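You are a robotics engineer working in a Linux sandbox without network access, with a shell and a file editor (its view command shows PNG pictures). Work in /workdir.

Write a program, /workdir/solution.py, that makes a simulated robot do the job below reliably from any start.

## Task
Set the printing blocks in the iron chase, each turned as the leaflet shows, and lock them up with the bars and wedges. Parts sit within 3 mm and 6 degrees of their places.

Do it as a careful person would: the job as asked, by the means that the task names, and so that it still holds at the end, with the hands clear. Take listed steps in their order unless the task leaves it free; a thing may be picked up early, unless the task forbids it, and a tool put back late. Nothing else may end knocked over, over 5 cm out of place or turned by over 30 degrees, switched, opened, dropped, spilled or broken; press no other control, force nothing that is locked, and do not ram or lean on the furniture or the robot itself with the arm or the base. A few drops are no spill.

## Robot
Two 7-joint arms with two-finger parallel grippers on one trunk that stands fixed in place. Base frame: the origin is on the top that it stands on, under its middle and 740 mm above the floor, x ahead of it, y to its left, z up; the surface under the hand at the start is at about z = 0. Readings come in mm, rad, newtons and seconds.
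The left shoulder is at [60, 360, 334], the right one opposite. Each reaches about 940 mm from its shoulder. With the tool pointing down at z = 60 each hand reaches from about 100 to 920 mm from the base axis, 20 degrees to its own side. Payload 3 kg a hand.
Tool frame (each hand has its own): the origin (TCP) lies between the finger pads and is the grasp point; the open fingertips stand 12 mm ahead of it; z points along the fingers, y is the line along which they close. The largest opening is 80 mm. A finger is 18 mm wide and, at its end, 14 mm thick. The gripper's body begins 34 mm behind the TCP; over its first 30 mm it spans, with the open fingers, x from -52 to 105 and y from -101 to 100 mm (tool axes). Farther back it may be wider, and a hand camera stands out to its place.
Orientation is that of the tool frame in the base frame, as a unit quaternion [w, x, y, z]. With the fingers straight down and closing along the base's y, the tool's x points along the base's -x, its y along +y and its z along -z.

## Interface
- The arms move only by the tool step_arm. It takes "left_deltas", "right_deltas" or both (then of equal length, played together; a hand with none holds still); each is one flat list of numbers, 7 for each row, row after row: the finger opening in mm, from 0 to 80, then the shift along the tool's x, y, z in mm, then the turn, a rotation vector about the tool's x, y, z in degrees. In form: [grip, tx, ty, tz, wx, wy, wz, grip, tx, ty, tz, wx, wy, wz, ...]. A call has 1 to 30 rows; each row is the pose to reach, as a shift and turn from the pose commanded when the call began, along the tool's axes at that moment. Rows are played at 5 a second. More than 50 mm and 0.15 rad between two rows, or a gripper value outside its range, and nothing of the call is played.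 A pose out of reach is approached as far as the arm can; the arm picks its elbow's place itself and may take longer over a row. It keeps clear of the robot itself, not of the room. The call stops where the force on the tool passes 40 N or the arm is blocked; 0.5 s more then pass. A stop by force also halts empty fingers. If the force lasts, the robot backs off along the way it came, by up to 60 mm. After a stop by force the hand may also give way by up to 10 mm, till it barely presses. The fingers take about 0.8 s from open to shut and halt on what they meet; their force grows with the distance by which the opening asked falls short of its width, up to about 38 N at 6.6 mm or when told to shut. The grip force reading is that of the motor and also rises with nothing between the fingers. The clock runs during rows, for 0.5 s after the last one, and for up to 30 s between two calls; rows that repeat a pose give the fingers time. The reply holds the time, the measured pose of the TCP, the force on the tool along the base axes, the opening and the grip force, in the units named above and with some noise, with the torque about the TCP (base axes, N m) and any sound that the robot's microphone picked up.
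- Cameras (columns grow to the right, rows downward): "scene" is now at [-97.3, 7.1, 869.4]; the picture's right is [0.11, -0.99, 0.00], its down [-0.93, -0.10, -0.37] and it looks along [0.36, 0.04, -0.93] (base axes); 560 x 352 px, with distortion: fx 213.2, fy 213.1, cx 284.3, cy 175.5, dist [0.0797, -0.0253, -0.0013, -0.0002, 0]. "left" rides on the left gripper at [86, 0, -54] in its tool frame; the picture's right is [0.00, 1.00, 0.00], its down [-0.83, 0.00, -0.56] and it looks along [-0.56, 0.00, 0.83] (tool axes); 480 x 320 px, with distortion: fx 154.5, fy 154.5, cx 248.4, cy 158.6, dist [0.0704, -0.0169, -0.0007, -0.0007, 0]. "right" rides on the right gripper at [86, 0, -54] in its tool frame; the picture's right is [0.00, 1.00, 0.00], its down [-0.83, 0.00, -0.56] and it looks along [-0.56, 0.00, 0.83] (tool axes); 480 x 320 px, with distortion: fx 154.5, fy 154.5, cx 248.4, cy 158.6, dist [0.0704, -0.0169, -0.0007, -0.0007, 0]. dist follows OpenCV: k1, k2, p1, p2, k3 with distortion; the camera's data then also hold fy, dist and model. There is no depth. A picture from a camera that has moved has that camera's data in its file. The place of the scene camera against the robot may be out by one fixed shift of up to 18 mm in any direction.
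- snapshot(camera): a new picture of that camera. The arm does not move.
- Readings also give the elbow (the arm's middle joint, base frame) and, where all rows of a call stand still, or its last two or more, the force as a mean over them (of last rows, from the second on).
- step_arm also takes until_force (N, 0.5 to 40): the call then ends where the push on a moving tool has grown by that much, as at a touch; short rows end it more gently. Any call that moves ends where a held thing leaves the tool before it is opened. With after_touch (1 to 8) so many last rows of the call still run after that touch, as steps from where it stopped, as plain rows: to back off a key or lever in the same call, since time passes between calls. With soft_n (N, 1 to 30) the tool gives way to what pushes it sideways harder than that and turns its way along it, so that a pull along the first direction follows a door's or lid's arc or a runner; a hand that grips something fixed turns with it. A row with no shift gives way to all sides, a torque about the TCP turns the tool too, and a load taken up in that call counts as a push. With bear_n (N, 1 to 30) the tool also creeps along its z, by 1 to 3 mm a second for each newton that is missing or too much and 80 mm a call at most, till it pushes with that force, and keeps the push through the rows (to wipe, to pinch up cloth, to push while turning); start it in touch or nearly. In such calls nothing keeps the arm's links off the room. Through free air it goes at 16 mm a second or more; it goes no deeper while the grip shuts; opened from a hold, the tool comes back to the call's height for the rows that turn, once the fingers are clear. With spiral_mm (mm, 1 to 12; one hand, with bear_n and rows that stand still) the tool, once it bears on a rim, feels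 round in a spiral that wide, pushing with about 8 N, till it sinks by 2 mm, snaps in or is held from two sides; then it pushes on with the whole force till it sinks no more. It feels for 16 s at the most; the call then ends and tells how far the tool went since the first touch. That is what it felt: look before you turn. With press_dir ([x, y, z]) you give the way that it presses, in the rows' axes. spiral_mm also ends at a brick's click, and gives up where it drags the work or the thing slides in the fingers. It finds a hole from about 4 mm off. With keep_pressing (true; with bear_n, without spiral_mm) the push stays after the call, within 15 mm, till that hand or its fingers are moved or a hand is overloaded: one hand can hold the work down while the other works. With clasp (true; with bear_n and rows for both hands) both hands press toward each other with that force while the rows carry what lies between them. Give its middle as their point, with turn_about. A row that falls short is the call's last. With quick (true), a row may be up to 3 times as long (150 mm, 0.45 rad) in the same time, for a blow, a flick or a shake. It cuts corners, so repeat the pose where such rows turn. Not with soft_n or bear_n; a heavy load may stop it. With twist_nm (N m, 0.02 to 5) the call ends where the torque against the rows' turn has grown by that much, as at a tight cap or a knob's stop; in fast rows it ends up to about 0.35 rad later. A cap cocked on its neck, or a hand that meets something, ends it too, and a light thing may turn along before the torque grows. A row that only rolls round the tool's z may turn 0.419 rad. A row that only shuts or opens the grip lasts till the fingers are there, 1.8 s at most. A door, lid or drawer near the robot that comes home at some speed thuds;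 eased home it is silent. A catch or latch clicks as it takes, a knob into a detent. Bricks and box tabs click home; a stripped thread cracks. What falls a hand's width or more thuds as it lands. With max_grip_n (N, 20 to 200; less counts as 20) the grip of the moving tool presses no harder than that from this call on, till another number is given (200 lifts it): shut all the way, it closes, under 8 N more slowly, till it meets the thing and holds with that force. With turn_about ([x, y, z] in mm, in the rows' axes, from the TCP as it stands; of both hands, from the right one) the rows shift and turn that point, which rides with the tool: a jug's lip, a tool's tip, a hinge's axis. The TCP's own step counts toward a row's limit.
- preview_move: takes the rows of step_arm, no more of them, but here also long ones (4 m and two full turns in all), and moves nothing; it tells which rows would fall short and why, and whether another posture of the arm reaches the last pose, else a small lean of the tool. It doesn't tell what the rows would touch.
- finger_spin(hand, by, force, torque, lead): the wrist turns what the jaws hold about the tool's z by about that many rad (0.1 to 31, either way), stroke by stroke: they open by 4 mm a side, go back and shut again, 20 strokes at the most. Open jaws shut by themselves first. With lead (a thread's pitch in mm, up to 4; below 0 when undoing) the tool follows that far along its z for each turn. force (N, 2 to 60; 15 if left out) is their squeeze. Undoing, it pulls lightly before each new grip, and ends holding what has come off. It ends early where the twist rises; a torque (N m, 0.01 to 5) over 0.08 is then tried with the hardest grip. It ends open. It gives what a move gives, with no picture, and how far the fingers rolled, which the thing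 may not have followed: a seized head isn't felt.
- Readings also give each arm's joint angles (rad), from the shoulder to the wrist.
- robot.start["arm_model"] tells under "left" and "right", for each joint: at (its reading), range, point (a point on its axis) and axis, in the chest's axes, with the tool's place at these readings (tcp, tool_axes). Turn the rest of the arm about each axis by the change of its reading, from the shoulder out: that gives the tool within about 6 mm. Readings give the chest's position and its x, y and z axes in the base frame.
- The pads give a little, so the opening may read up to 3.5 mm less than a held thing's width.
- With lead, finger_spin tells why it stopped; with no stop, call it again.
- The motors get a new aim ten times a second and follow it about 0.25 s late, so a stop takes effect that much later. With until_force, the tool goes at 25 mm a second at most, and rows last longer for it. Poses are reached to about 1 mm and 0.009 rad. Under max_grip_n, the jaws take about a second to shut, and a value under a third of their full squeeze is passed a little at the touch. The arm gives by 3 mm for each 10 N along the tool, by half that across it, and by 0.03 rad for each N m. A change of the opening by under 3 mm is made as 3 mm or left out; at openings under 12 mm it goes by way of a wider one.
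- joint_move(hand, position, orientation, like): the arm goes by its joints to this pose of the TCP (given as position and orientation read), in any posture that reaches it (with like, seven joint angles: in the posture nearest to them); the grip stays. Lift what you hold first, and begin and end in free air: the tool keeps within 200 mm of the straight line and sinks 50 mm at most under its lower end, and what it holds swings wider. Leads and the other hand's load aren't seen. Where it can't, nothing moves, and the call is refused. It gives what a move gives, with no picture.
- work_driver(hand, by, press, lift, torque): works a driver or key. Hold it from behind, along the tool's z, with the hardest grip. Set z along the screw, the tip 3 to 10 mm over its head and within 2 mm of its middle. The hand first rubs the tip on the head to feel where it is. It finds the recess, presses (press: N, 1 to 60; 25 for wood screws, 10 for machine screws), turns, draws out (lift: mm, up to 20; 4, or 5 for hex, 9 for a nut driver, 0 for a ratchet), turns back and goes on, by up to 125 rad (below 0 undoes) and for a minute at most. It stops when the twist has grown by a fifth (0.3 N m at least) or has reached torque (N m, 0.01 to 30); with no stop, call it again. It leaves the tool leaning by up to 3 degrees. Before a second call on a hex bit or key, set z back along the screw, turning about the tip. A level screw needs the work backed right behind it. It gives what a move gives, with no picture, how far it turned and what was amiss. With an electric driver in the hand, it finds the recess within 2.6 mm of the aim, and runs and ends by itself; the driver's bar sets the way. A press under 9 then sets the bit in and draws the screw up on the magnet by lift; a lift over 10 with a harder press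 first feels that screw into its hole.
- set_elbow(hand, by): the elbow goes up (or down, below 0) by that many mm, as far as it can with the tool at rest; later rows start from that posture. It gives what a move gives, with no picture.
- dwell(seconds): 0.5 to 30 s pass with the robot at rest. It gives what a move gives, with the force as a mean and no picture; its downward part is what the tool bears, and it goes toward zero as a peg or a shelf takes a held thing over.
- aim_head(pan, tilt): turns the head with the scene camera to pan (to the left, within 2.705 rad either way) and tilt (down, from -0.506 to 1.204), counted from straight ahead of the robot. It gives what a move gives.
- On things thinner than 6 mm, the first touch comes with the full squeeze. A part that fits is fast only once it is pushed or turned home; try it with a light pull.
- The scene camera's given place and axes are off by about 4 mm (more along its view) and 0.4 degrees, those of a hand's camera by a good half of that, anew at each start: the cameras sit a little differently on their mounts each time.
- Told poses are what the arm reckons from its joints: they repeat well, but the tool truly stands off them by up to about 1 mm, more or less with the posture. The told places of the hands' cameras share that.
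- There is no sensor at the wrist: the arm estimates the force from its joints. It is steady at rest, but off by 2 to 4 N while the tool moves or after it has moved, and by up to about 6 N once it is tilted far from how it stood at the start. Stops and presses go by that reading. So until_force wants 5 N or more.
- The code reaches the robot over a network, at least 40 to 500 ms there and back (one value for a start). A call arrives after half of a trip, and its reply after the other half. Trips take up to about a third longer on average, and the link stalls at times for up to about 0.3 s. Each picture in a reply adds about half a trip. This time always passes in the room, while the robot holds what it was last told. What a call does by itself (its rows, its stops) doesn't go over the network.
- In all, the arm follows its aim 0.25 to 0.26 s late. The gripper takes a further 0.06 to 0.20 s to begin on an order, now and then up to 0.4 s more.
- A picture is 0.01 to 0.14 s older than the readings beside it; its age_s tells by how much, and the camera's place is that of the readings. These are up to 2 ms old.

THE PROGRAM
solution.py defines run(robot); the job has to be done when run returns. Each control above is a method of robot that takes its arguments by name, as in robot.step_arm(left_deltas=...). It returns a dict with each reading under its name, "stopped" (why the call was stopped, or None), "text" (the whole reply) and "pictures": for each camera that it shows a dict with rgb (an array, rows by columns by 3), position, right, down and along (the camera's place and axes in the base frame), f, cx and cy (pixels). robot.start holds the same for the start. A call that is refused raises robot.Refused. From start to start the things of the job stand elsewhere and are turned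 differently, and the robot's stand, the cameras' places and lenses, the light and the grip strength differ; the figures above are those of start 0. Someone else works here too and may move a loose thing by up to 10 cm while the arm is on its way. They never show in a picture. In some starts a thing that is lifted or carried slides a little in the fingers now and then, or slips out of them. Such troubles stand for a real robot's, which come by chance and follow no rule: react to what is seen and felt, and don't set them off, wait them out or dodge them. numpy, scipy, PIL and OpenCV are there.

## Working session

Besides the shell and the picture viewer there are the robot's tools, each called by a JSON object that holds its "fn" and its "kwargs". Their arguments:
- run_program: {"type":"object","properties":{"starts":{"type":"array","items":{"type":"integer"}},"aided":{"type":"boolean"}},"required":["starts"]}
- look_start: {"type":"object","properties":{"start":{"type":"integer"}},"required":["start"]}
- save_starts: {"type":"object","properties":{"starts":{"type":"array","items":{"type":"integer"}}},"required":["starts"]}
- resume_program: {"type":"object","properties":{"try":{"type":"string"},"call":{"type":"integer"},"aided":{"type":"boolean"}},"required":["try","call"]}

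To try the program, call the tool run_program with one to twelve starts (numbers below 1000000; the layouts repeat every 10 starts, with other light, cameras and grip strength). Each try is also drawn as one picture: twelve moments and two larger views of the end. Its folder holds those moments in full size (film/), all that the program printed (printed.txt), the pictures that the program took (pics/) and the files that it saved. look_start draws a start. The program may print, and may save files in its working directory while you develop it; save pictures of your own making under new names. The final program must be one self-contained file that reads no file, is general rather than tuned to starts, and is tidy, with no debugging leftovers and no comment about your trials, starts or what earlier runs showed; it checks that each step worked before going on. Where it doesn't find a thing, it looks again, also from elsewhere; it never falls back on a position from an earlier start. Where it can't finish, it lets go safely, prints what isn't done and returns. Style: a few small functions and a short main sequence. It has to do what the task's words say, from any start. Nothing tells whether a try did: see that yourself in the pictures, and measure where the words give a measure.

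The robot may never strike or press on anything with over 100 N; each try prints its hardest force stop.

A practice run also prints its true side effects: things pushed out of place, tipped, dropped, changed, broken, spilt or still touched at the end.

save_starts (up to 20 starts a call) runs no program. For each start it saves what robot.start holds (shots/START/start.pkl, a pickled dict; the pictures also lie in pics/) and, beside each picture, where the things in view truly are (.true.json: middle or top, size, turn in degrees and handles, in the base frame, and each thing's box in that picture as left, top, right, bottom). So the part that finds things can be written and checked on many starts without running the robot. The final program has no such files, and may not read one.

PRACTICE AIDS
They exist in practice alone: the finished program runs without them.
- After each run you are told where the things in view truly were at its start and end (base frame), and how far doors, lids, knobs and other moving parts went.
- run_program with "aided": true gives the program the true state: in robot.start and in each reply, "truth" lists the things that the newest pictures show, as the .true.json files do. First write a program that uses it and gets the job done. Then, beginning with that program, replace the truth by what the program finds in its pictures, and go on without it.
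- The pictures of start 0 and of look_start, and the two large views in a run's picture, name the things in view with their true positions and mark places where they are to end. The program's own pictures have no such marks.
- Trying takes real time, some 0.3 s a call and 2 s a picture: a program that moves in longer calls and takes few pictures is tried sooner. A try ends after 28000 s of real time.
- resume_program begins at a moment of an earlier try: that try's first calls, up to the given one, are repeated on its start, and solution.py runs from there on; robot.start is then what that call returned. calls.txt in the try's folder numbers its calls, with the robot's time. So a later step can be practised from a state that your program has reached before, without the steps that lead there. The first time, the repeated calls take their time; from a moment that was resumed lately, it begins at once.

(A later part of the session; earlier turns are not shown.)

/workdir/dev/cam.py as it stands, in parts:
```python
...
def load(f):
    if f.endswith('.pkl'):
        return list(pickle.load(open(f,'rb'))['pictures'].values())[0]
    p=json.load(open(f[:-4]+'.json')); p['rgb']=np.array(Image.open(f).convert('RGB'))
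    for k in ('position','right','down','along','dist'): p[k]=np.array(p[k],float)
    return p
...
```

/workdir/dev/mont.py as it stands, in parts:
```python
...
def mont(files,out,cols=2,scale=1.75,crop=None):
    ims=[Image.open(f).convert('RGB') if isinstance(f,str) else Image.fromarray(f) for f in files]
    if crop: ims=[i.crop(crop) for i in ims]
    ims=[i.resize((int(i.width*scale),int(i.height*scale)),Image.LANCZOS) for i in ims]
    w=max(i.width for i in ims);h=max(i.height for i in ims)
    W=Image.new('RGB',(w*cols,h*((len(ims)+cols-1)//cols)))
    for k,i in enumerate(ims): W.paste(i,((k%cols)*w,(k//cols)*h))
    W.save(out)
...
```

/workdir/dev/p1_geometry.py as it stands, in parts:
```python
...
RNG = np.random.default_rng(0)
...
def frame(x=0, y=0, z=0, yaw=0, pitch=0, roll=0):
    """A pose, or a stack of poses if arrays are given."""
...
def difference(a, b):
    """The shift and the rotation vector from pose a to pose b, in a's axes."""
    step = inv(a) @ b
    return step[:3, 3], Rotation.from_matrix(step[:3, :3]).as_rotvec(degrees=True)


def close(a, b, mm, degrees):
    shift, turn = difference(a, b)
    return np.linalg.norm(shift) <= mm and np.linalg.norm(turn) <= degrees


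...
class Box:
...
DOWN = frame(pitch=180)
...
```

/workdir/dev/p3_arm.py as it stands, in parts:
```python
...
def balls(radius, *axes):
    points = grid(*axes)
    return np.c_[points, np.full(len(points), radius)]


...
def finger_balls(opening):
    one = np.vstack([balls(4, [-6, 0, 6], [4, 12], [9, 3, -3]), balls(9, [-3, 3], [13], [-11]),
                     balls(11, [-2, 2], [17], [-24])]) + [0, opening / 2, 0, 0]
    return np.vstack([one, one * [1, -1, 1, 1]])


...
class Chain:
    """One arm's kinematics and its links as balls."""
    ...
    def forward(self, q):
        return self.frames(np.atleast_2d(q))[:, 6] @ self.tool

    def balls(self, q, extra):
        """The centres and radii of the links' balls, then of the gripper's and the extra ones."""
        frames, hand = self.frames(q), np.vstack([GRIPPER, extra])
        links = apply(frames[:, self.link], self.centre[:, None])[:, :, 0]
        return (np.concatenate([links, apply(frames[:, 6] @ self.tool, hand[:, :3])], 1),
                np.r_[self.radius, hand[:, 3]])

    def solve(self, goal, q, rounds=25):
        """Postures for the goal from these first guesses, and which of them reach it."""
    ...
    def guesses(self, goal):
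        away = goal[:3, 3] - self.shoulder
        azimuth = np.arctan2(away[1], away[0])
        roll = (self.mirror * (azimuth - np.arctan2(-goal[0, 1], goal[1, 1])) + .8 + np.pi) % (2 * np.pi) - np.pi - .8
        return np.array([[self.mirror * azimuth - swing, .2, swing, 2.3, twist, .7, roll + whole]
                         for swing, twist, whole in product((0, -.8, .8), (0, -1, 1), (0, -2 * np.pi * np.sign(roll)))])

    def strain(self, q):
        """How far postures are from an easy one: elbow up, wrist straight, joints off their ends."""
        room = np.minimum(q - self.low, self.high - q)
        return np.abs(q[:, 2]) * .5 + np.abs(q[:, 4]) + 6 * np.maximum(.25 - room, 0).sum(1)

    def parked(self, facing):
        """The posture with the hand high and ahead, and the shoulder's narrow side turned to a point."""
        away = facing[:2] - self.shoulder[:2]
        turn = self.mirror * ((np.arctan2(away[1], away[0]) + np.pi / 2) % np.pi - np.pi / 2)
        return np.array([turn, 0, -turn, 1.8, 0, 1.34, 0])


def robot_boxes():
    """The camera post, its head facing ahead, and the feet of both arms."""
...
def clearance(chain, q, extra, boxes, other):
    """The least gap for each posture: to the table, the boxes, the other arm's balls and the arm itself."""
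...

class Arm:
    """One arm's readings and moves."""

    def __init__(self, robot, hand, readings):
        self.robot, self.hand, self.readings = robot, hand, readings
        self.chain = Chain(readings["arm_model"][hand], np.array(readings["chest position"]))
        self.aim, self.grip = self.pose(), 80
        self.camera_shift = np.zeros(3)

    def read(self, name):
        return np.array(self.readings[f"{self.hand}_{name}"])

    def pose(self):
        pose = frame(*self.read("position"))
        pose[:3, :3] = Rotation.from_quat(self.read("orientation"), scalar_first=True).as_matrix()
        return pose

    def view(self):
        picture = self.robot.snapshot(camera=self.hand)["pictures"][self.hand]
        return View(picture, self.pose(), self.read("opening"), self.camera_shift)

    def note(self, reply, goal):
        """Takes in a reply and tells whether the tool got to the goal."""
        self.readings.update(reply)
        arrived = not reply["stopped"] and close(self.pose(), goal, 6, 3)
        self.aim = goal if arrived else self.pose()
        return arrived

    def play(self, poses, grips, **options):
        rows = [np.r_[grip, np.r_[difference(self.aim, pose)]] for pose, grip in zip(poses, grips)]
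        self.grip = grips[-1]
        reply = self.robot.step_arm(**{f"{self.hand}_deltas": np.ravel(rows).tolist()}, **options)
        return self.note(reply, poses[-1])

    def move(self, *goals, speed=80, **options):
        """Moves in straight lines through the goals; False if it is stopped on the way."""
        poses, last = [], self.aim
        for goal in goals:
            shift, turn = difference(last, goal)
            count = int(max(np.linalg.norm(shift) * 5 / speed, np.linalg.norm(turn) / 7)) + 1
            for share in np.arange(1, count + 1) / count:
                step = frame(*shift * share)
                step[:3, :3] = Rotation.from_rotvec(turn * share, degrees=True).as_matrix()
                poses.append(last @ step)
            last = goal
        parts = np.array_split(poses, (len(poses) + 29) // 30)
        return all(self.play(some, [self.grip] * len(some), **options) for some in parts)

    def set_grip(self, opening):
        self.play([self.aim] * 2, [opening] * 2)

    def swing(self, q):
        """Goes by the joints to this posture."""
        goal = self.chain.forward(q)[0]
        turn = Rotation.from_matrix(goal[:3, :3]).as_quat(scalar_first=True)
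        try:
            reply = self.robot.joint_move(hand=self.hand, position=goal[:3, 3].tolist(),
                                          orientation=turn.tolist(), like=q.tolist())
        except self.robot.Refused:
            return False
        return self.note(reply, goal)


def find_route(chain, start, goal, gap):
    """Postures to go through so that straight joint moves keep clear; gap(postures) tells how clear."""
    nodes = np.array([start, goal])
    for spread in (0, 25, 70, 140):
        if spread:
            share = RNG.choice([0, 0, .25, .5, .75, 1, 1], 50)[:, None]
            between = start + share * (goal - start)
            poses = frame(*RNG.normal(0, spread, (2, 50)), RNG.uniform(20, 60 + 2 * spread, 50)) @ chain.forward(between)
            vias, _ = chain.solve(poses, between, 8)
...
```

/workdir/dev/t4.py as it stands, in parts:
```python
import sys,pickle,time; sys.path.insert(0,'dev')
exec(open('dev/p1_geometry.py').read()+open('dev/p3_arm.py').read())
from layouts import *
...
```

View /workdir/v/a.png

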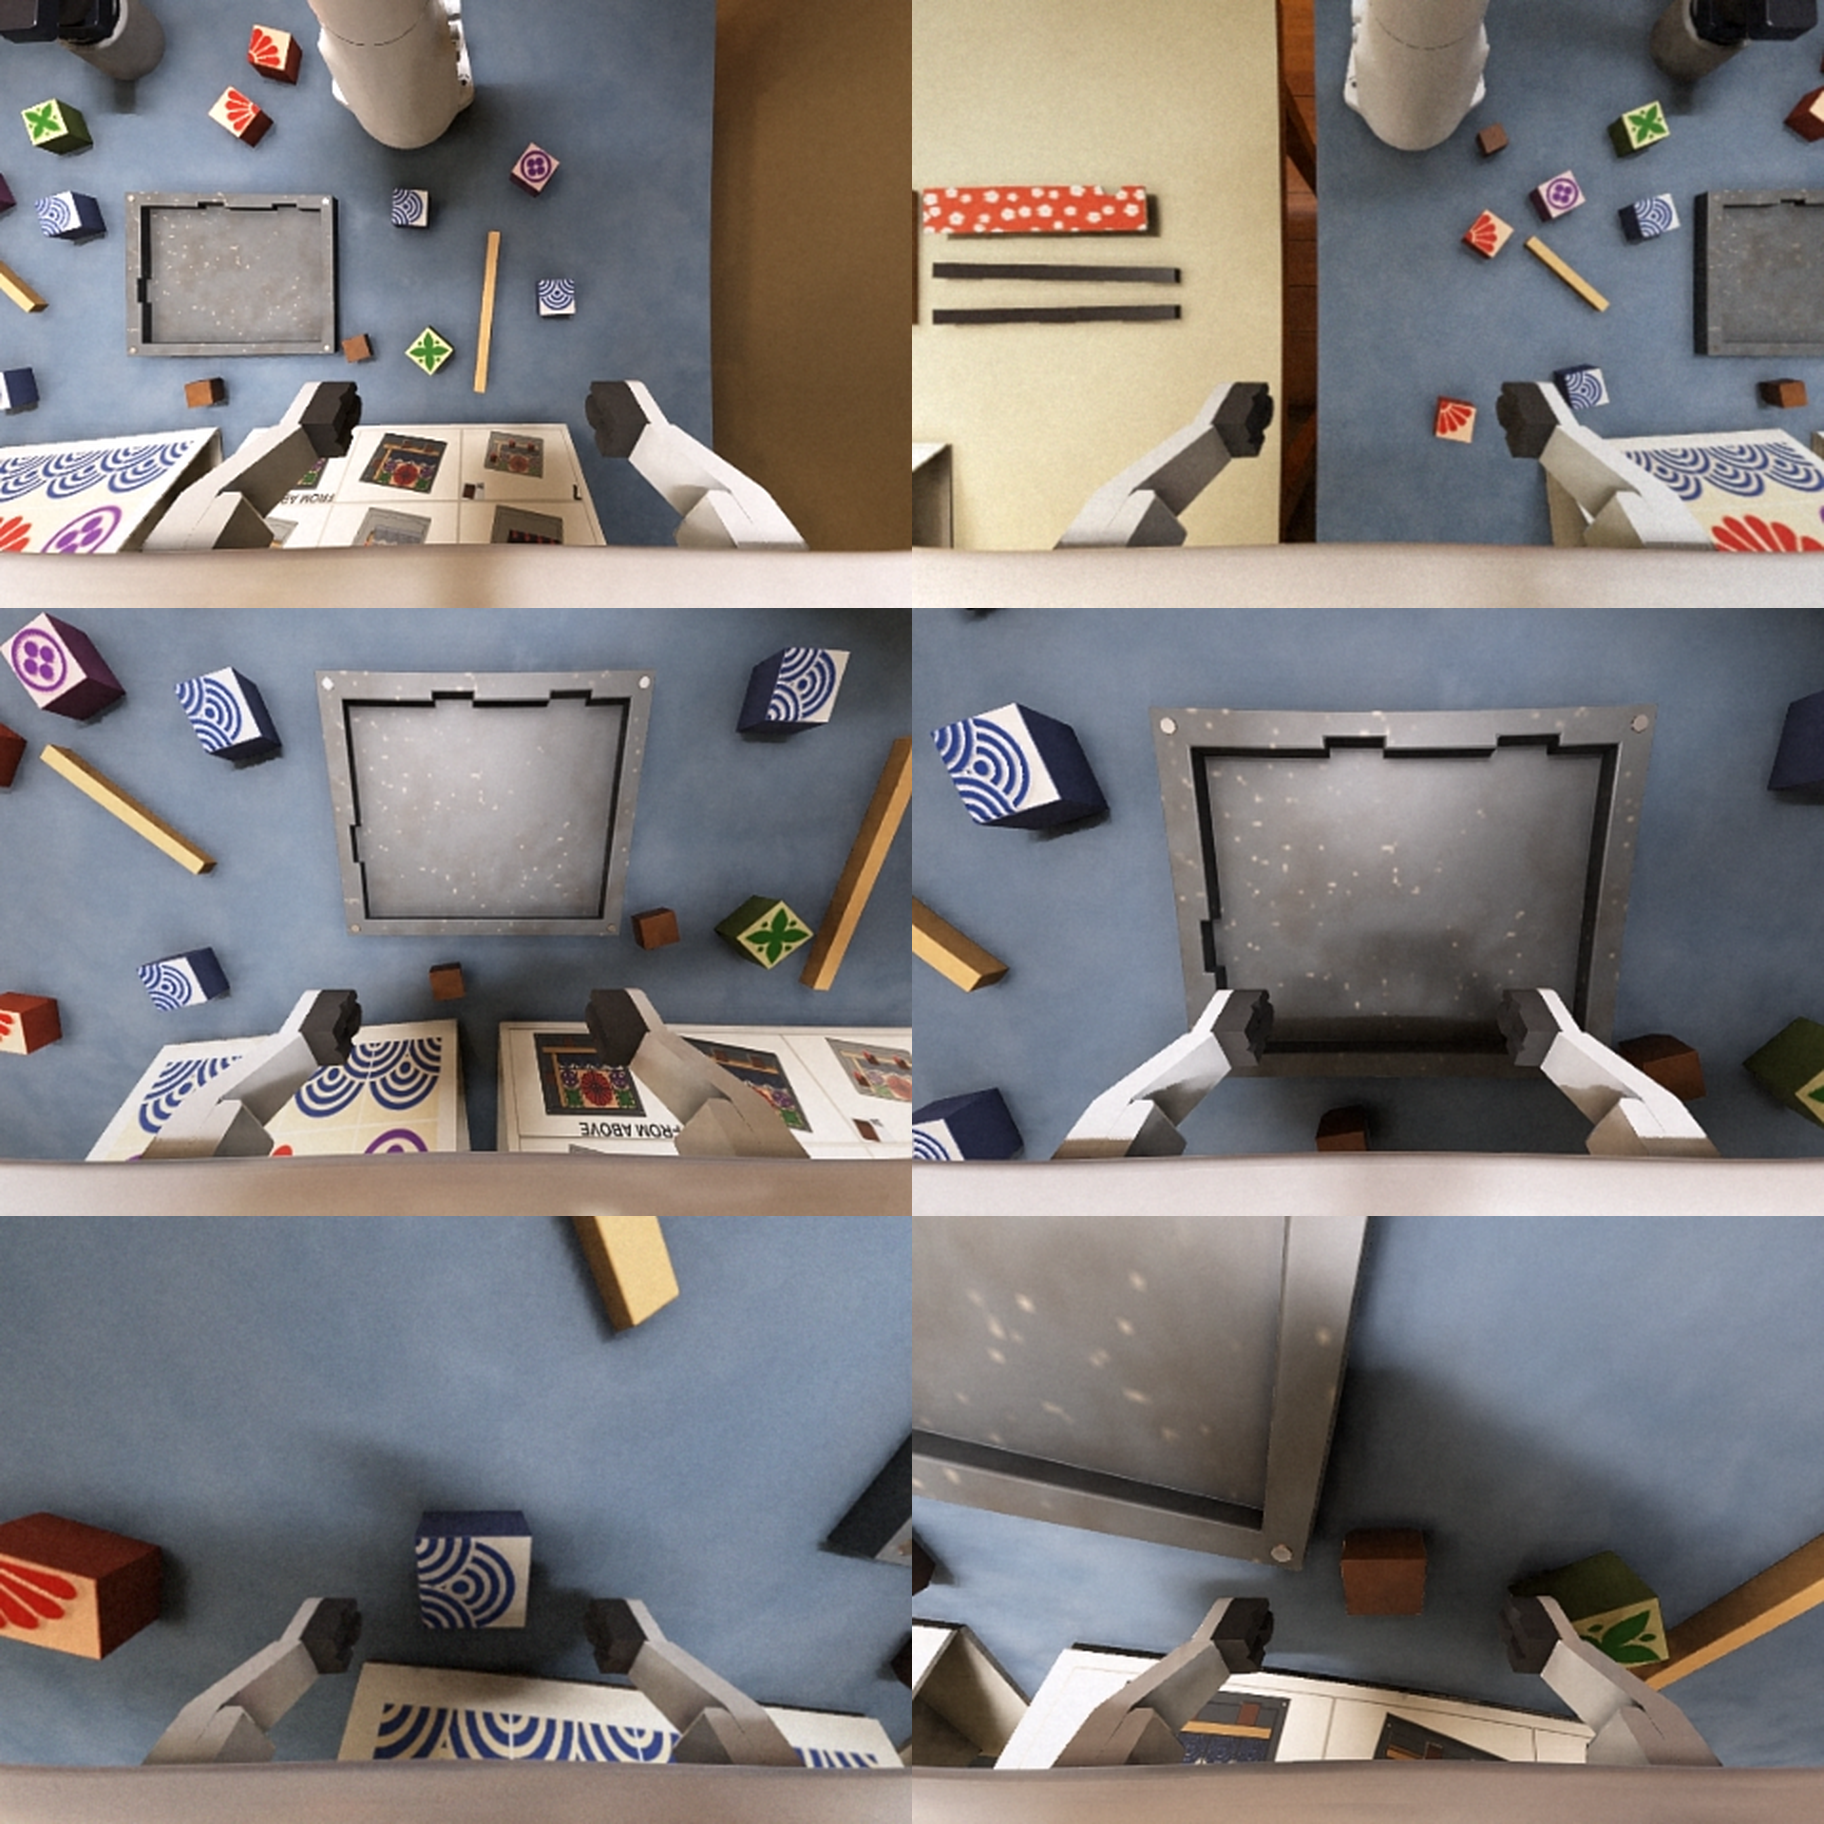

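```bash
cd /workdir; ls -t v | head -60; cat > /tmp/m.py <<'E'
import sys; sys.path.insert(0,'dev')
import cam, mont
fs=[f'003_start0/snap_leaf{i}' for i in range(8)]
mont.mont([cam.load(f'runs/{f}.pkl')['rgb'][::-1,::-1].copy() for f in fs],'v/a.png',3,1.3)
E
python /tmp/m.py
```

```text
a.png
b.png
all2.png
all1.png
all0.png
right.png
left.png
scene.png
```

View /workdir/v/a.png

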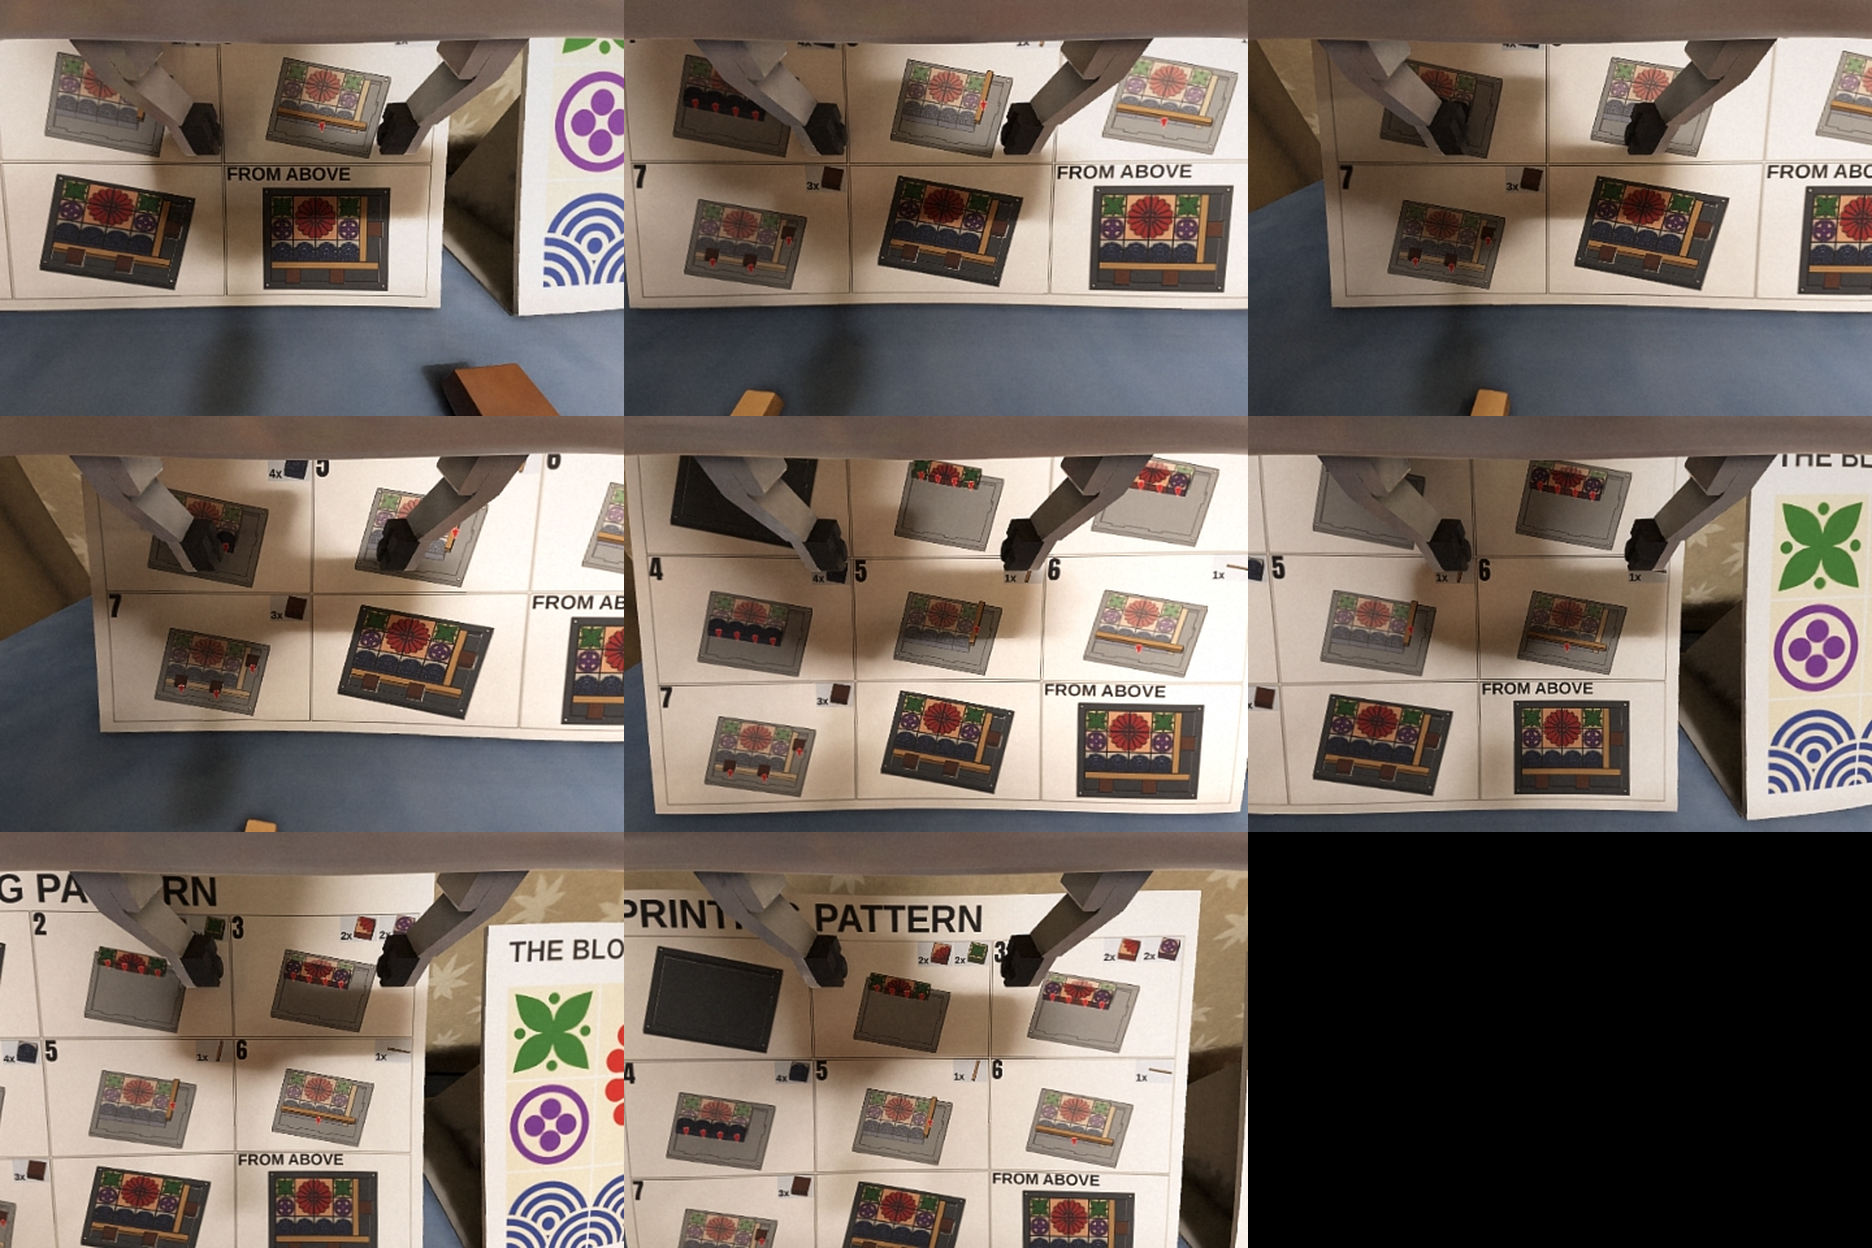

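```bash
cd /workdir; python - <<'E'
s=open('dev/p3_arm.py').read()
a=s.index('class Arm:'); b=s.index('def find_route')
new='''class Arm:
    """One arm's readings and moves."""

    def __init__(self, robot, hand, readings):
        self.robot, self.hand, self.readings = robot, hand, readings
        self.chain = Chain(readings["arm_model"][hand], np.array(readings["chest position"]))
        self.grip, self.load, self.mount = 80, np.zeros((0, 4)), np.eye(4)

    def read(self, name):
        return np.array(self.readings[f"{self.hand}_{name}"])

    def pose(self):
        pose = frame(*self.read("position"))
        pose[:3, :3] = Rotation.from_quat(self.read("orientation"), scalar_first=True).as_matrix()
        return pose

    def view(self):
        picture = self.robot.snapshot(camera=self.hand)["pictures"][self.hand]
        return View(picture, self.pose(), self.read("opening"), self.mount)

    def play(self, poses, **options):
        rows = [np.r_[self.grip, np.r_[difference(self.pose(), pose)]] for pose in poses]
        self.readings.update(self.robot.step_arm(**{f"{self.hand}_deltas": np.ravel(rows).tolist()}, **options))
        return not self.readings["stopped"]

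    def move(self, *goals, speed=80, **options):
        """Moves in straight lines through the goals; False if it is stopped or falls short."""
        poses, last = [], self.pose()
        for goal in goals:
            shift, turn = difference(last, goal)
            count = int(max(np.linalg.norm(shift) * 5 / speed, np.linalg.norm(turn) / 7)) + 1
            for share in np.arange(1, count + 1) / count:
                step = frame(*shift * share)
                step[:3, :3] = Rotation.from_rotvec(turn * share, degrees=True).as_matrix()
                poses.append(last @ step)
            last = goal
        parts = np.array_split(poses, (len(poses) + 29) // 30)
        return all(self.play(some, **options) for some in parts) and close(self.pose(), last, 6, 3)

    def set_grip(self, opening):
        self.grip = opening
        self.play([self.pose()] * 2)

    def swing(self, q):
        """Goes by the joints to this posture."""
        goal = self.chain.forward(q)[0]
        turn = Rotation.from_matrix(goal[:3, :3]).as_quat(scalar_first=True)
        try:
            self.readings.update(self.robot.joint_move(hand=self.hand, position=goal[:3, 3].tolist(),
                                                       orientation=turn.tolist(), like=q.tolist()))
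        except self.robot.Refused:
            return False
        return close(self.pose(), goal, 6, 3)


'''
open('dev/p3_arm.py','w').write(s[:a]+new+s[b:])
s=open('dev/p2_vision.py').read()
s=s.replace('''    def __init__(self, picture, tool, opening, shift):
        self.lens, self.image, self.blurred = picture, picture["rgb"].astype(np.float32), {}
        self.eye = picture["position"] + tool[:3, :3] @ shift
        self.axes = np.array([picture["right"], picture["down"], picture["along"]], float)
''','''    def __init__(self, picture, tool, opening, mount):
        self.lens, self.image, self.blurred = picture, picture["rgb"].astype(np.float32), {}
        self.camera = frame(*picture["position"])
        self.camera[:3, :3] = np.transpose([picture["right"], picture["down"], picture["along"]])
        self.camera = self.camera @ mount
        self.eye, self.axes = self.camera[:3, 3], self.camera[:3, :3].T
''')
open('dev/p2_vision.py','w').write(s)
E
cat > dev/collect.py <<'E'

import pickle, time
np.set_printoptions(precision=2,suppress=True,linewidth=150)
class Cell:
    def __init__(self, robot):
        self.robot, self.readings = robot, dict(robot.start)
        self.arms = [Arm(robot, hand, self.readings) for hand in ("left", "right")]
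        self.boxes = robot_boxes() + [Box(frame(640, 0, 135), (300, 1600, 270)), Box(frame(800, 0, 500), (100, 3000, 1000))]
        self.n=0
    def gap(self, arm):
        other = self.arms[arm is self.arms[0]]
        rest = other.chain.balls(other.read("joint angles")[None], finger_balls(80))
        return lambda q: clearance(arm.chain, q, finger_balls(arm.grip), self.boxes, rest)
    def posture(self, arm, pose):
        q, ok = arm.chain.solve(pose, arm.chain.guesses(pose))
        q = q[ok]
        if len(q): q = q[self.gap(arm)(q) > 8]
        if len(q): return q[arm.chain.strain(q).argmin()]
    def travel(self, arm, q):
        t=time.time()
        route = find_route(arm.chain, arm.read("joint angles"), q, self.gap(arm))
        if route is None: print('no route',arm.hand,q); return False
        t=time.time()-t
        ok=all(arm.swing(via) for via in route)
        if not ok or len(route)>1: print('travel',arm.hand,len(route),ok,'%.1fs'%t,arm.read('position'),self.readings['stopped'])
        return ok
    def go(self, arm, pose):
        q=self.posture(arm,pose)
        if q is None: print('no posture',arm.hand,pose[:3,3]); return False
        return self.travel(arm,q)
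    def snap(self, arm, name):
        r=self.robot.snapshot(camera=arm.hand)
        pickle.dump(dict(picture=r['pictures'][arm.hand],tool=arm.pose(),opening=arm.read('opening'),truth=r.get('truth'),hand=arm.hand,q=arm.read('joint angles')),open(f'view_{name}.pkl','wb'))
        return r
CH={0:138,1:80,2:-20,3:185,4:185,5:-112,6:-25,7:-15,8:170,9:200}
def run(robot):
    c=Cell(robot); L,R=c.arms
    for a in c.arms:
        p=a.pose(); p[2,3]=max(p[2,3],400); a.move(p,speed=200)
    c.readings.update(robot.aim_head(pan=0,tilt=1.1))
    mid=np.array([305,0,0])
    for a in c.arms: c.travel(a,a.chain.parked(mid))
    print('parked',L.read('position'),R.read('position'))
    c.go(L,frame(380,40,330,0,34)@DOWN); r=c.snap(L,'mid0')
    th=r['truth']['things'] if isinstance(r['truth'],dict) else r['truth']
    c.go(L,frame(330,40,330)@DOWN); c.snap(L,'mid1')
    v=View(r['pictures']['left'],L.pose(),80,np.eye(4)); v.cover=[]
    P,_=spot_chase(v); cy=P[1,3]; print('chase',P[:3,3])
    c.boxes.append(Box(frame(300,cy+750,500),(2000,100,1000)))
    things={}
    for a,s in ((L,1),(R,-1)):
        c.go(a,frame(380,cy+s*350,330,0,34)@DOWN); r=c.snap(a,a.hand+'0')
        th=r['truth']['things'] if isinstance(r['truth'],dict) else r['truth']
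        c.go(a,frame(330,cy+s*350,330)@DOWN); c.snap(a,a.hand+'1')
        c.boxes.append(Box(frame(300,0,15),(800,1600,30)))
        q=c.posture(a,frame(305,cy,115)@DOWN)
        if q is not None:
            for k,q7 in enumerate((-2.36,-.79,.79,2.36)):
                q[6]=q7
                if c.travel(a,q): c.snap(a,f'cal_{a.hand}{k}')
        else: print('no calibration posture',a.hand)
        seen=set()
        for t in th:
            if not any(w in t['name'] for w in ('block','wedge','locking')) or t['name'] in seen: continue
            for turn in RNG.permutation([0,90,180,270] if 'bar' not in t['name'] else [0,180]):
                q=c.posture(a,frame(*t['centre'][:2],t['size'][2]+45,t['yaw']+turn)@DOWN)
                if q is not None and a.chain.strain(q[None])[0]<1:
                    if c.travel(a,q): c.snap(a,f'hover_{a.hand}_'+t['name'].replace(' ','_')); seen.add(t['name'])
                    break
        c.travel(a,a.chain.parked(mid))
    print('time',c.readings['time'])
E
cat dev/p1_geometry.py dev/p2_vision.py dev/p3_arm.py dev/collect.py > solution.py; python -c "
import solution as s, pickle, numpy as np
st=pickle.load(open('shots/0/start.pkl','rb'))
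c=s.Chain(st['arm_model']['left'],np.array(st['chest position']))
print(c.forward(c.parked(np.array([305,0,0])))[0]); print(s.frame(0,0,0,0,34)@s.DOWN); print(c.low,c.high); print(st.keys())"
```

```text
[[ -1.     0.     0.   623.62]
 [  0.     1.    -0.   360.  ]
 [ -0.    -0.    -1.   436.18]
 [  0.     0.     0.     1.  ]]
[[-0.83  0.   -0.56  0.  ]
 [ 0.    1.    0.    0.  ]
 [ 0.56  0.   -0.83  0.  ]
 [ 0.    0.    0.    1.  ]]
[-2.86 -1.73 -2.86  0.1  -2.86 -0.58 -3.65] [2.86 1.73 2.86 3.04 2.86 3.12 2.08]
dict_keys(['stopped', 'text', 'time', 'left_position', 'left_orientation', 'left_contact_force', 'left_moment', 'left_opening', 'left_grasp_force', 'left_joint angles', 'left_elbow', 'right_position', 'right_orientation', 'right_contact_force', 'right_moment', 'right_opening', 'right_grasp_force', 'right_joint angles', 'right_elbow', 'chest position', 'chest axes', 'head pan, tilt', 'pictures', 'arm_model'])
```

```bash
cd /workdir; sed -i 's/(-2.36,-.79,.79,2.36)/(-3.14,-1.57,0,1.57)/' dev/collect.py; cat dev/p1_geometry.py dev/p2_vision.py dev/p3_arm.py dev/collect.py > solution.py
```

```text
(no output)
```

{"fn": "run_program", "kwargs": {"starts": [0], "aided": true}}

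```text
start 0: the program ran to its end; ended at 114 s after 57 calls; force stops 0; side effects: none; picture: runs/005_start0/film.png
truly, at the start (base frame, mm): green leaf block middle [407.0, 393.0, 14.0], turned -132.0 degrees; red petal block middle [497.0, -308.0, 14.0], turned -100.0 degrees; red petal block middle [24.0, 199.0, 14.0], turned -13.0 degrees; green leaf block middle [120.0, -73.0, 14.0], turned 20.0 degrees; purple ring block middle [203.0, -173.0, 14.0], turned 117.0 degrees; red petal block middle [103.0, 154.0, 14.0], turned 142.0 degrees; red petal block middle [251.0, -264.0, 14.0], turned -37.0 degrees; blue wave block middle [336.0, 561.0, 14.0], turned -88.0 degrees; blue wave block middle [453.0, -142.0, 14.0], turned 13.0 degrees; blue wave block middle [232.0, -57.0, 14.0], turned 17.0 degrees; blue wave block middle [218.0, 369.0, 14.0], turned -4.0 degrees; short locking bar middle [303.0, -157.0, 7.0], turned -133.0 degrees; long locking bar middle [355.0, 470.0, 7.0], turned 174.0 degrees; brown wedge middle [403.0, 298.0, 13.0], turned 17.0 degrees; brown wedge middle [457.0, 105.0, 13.0], turned 99.0 degrees; brown wedge middle [128.0, -259.0, 13.0], turned -157.0 degrees
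truly, at the end (base frame, mm): green leaf block middle [407.0, 393.0, 14.0], turned -132.0 degrees; red petal block middle [497.0, -308.0, 14.0], turned -100.0 degrees; red petal block middle [24.0, 199.0, 14.0], turned -13.0 degrees; green leaf block middle [120.0, -73.0, 14.0], turned 20.0 degrees; purple ring block middle [203.0, -173.0, 14.0], turned 117.0 degrees; red petal block middle [103.0, 154.0, 14.0], turned 142.0 degrees; red petal block middle [251.0, -264.0, 14.0], turned -37.0 degrees; blue wave block middle [336.0, 561.0, 14.0], turned -88.0 degrees; blue wave block middle [453.0, -142.0, 14.0], turned 13.0 degrees; blue wave block middle [314.0, -47.0, 14.0], turned 13.0 degrees; blue wave block middle [218.0, 369.0, 14.0], turned -4.0 degrees; short locking bar middle [303.0, -157.0, 7.0], turned -133.0 degrees; long locking bar middle [355.0, 470.0, 7.0], turned 174.0 degrees; brown wedge middle [403.0, 298.0, 13.0], turned 17.0 degrees; brown wedge middle [457.0, 105.0, 13.0], turned 99.0 degrees; brown wedge middle [128.0, -259.0, 13.0], turned -157.0 degrees
parked [623.5 360.  436. ] [ 623.9 -359.9  435.8]
chase [319.05 138.15   1.26]
travel left 2 True 0.0s [304.9 137.8 114.7] None
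no route left [-0.63  0.07 -0.    2.89  0.    0.18 -2.17]
travel left 3 True 0.2s [402.9 298.   70.1] None
travel left 2 True 0.3s [623.4 360.1 436.5] None
travel right 2 True 0.0s [402.8 298.1  70.1] None
travel right 2 True 0.4s [ 623.3 -360.6  436.5] None
time 113.6
```

```bash
cd /workdir; ls runs/005_start0; cat > /tmp/m.py <<'E'
import sys,glob,pickle; sys.path.insert(0,'dev')
import cam, mont
fs=sorted(glob.glob('runs/005_start0/view_*.pkl'))
print([f.split('view_')[1][:-4] for f in fs])
mont.mont([pickle.load(open(f,'rb'))['picture']['rgb'] for f in fs],'v/a.png',5,.8)
E
python /tmp/m.py
```

```text
calls.txt
film
film.png
pics
printed.txt
solution.py
view_cal_left0.pkl
view_cal_left1.pkl
view_cal_left2.pkl
view_cal_left3.pkl
view_cal_right0.pkl
view_cal_right1.pkl
view_cal_right2.pkl
view_cal_right3.pkl
view_hover_left_blue_wave_block.pkl
view_hover_left_brown_wedge.pkl
view_hover_left_purple_ring_block.pkl
view_hover_left_red_petal_block.pkl
view_hover_left_short_locking_bar.pkl
view_hover_right_blue_wave_block.pkl
view_hover_right_brown_wedge.pkl
view_hover_right_red_petal_block.pkl
view_left0.pkl
view_left1.pkl
view_mid0.pkl
view_mid1.pkl
view_right0.pkl
view_right1.pkl
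['cal_left0', 'cal_left1', 'cal_left2', 'cal_left3', 'cal_right0', 'cal_right1', 'cal_right2', 'cal_right3', 'hover_left_blue_wave_block', 'hover_left_brown_wedge', 'hover_left_purple_ring_block', 'hover_left_red_petal_block', 'hover_left_short_locking_bar', 'hover_right_blue_wave_block', 'hover_right_brown_wedge', 'hover_right_red_petal_block', 'left0', 'left1', 'mid0', 'mid1', 'right0', 'right1']
```

View /workdir/v/a.png

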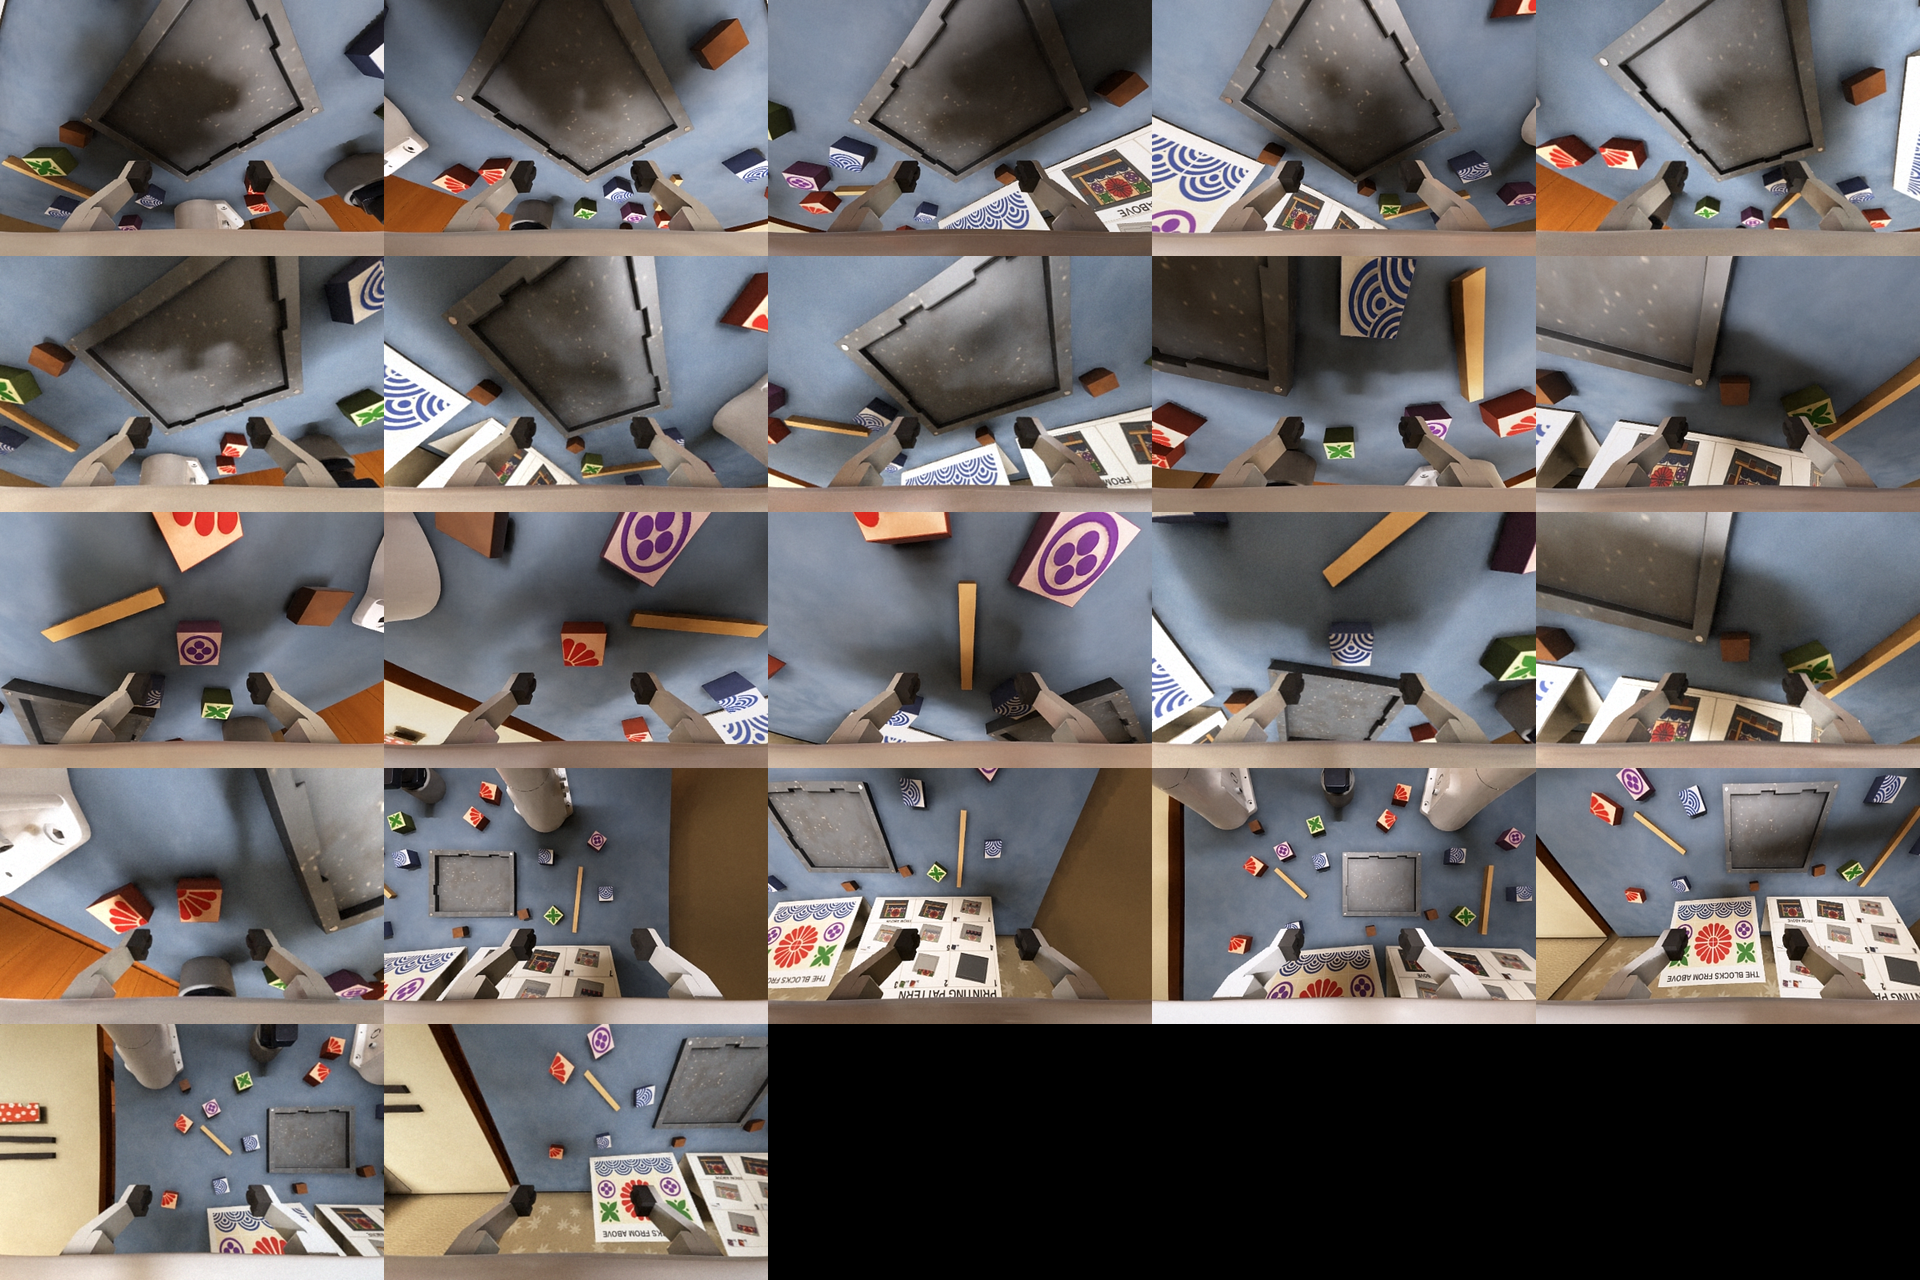

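```bash
cd /workdir; python - <<'E'
s=open('dev/collect.py').read()
s=s.replace("frame(380,40,330,0,34)","frame(350,40,330,0,34)").replace("frame(380,cy+s*350,330,0,34)","frame(350,cy+s*350,330,0,34)")
s=s.replace("""        c.go(a,frame(330,cy+s*350,330)@DOWN); c.snap(a,a.hand+'1')
        c.boxes.append(Box(frame(300,0,15),(800,1600,30)))
""","""        c.go(a,frame(330,cy+s*350,330)@DOWN); r=c.snap(a,a.hand+'1')
        th=[t for t in th+things_of(r) if s*(t['centre'][1]-cy)>-50]
        c.boxes.append(Box(frame(300,0,15),(800,1600,30)))
""")
s=s.replace("""                    if c.travel(a,q): c.snap(a,f'hover_{a.hand}_'+t['name'].replace(' ','_')); seen.add(t['name'])
""","""                    if c.travel(a,q):
                        name=f'{a.hand}_'+t['name'].replace(' ','_')
                        r=c.snap(a,'hover_'+name); seen.add(t['name'])
                        d=sorted(np.hypot(u['centre'][0]-t['centre'][0],u['centre'][1]-t['centre'][1]) for u in things_of(r))
                        if d and d[0]<2 and max(abs(t['centre'][0]-305)-105,abs(t['centre'][1]-cy)-128)>45 and t['centre'][0]<440:
                            top=a.pose(); w=t['size'][1]; deep={45:12,30:9,14:7}[int(round(w))]
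                            g=top.copy(); g[2,3]=t['size'][2]-deep+12
                            a.set_grip(w+14)
                            if a.move(g,speed=50):
                                a.set_grip(0); o=a.read('opening'); a.move(top); c.snap(a,'held_'+name)
                                print(name,o,a.read('opening'),a.read('grasp_force'))
                                a.move(g,speed=50); a.set_grip(w+14)
                            a.move(top); a.set_grip(80)
""")
s=s.replace("def run(robot):","def things_of(r): return r['truth']['things'] if isinstance(r['truth'],dict) else r['truth']\ndef run(robot):")
s=s.replace("if not ok or len(route)>1:","if not ok:")
open('dev/collect.py','w').write(s)
E
cat dev/p1_geometry.py dev/p2_vision.py dev/p3_arm.py dev/collect.py > solution.py; python -m py_compile solution.py
```

```text
(no output)
```

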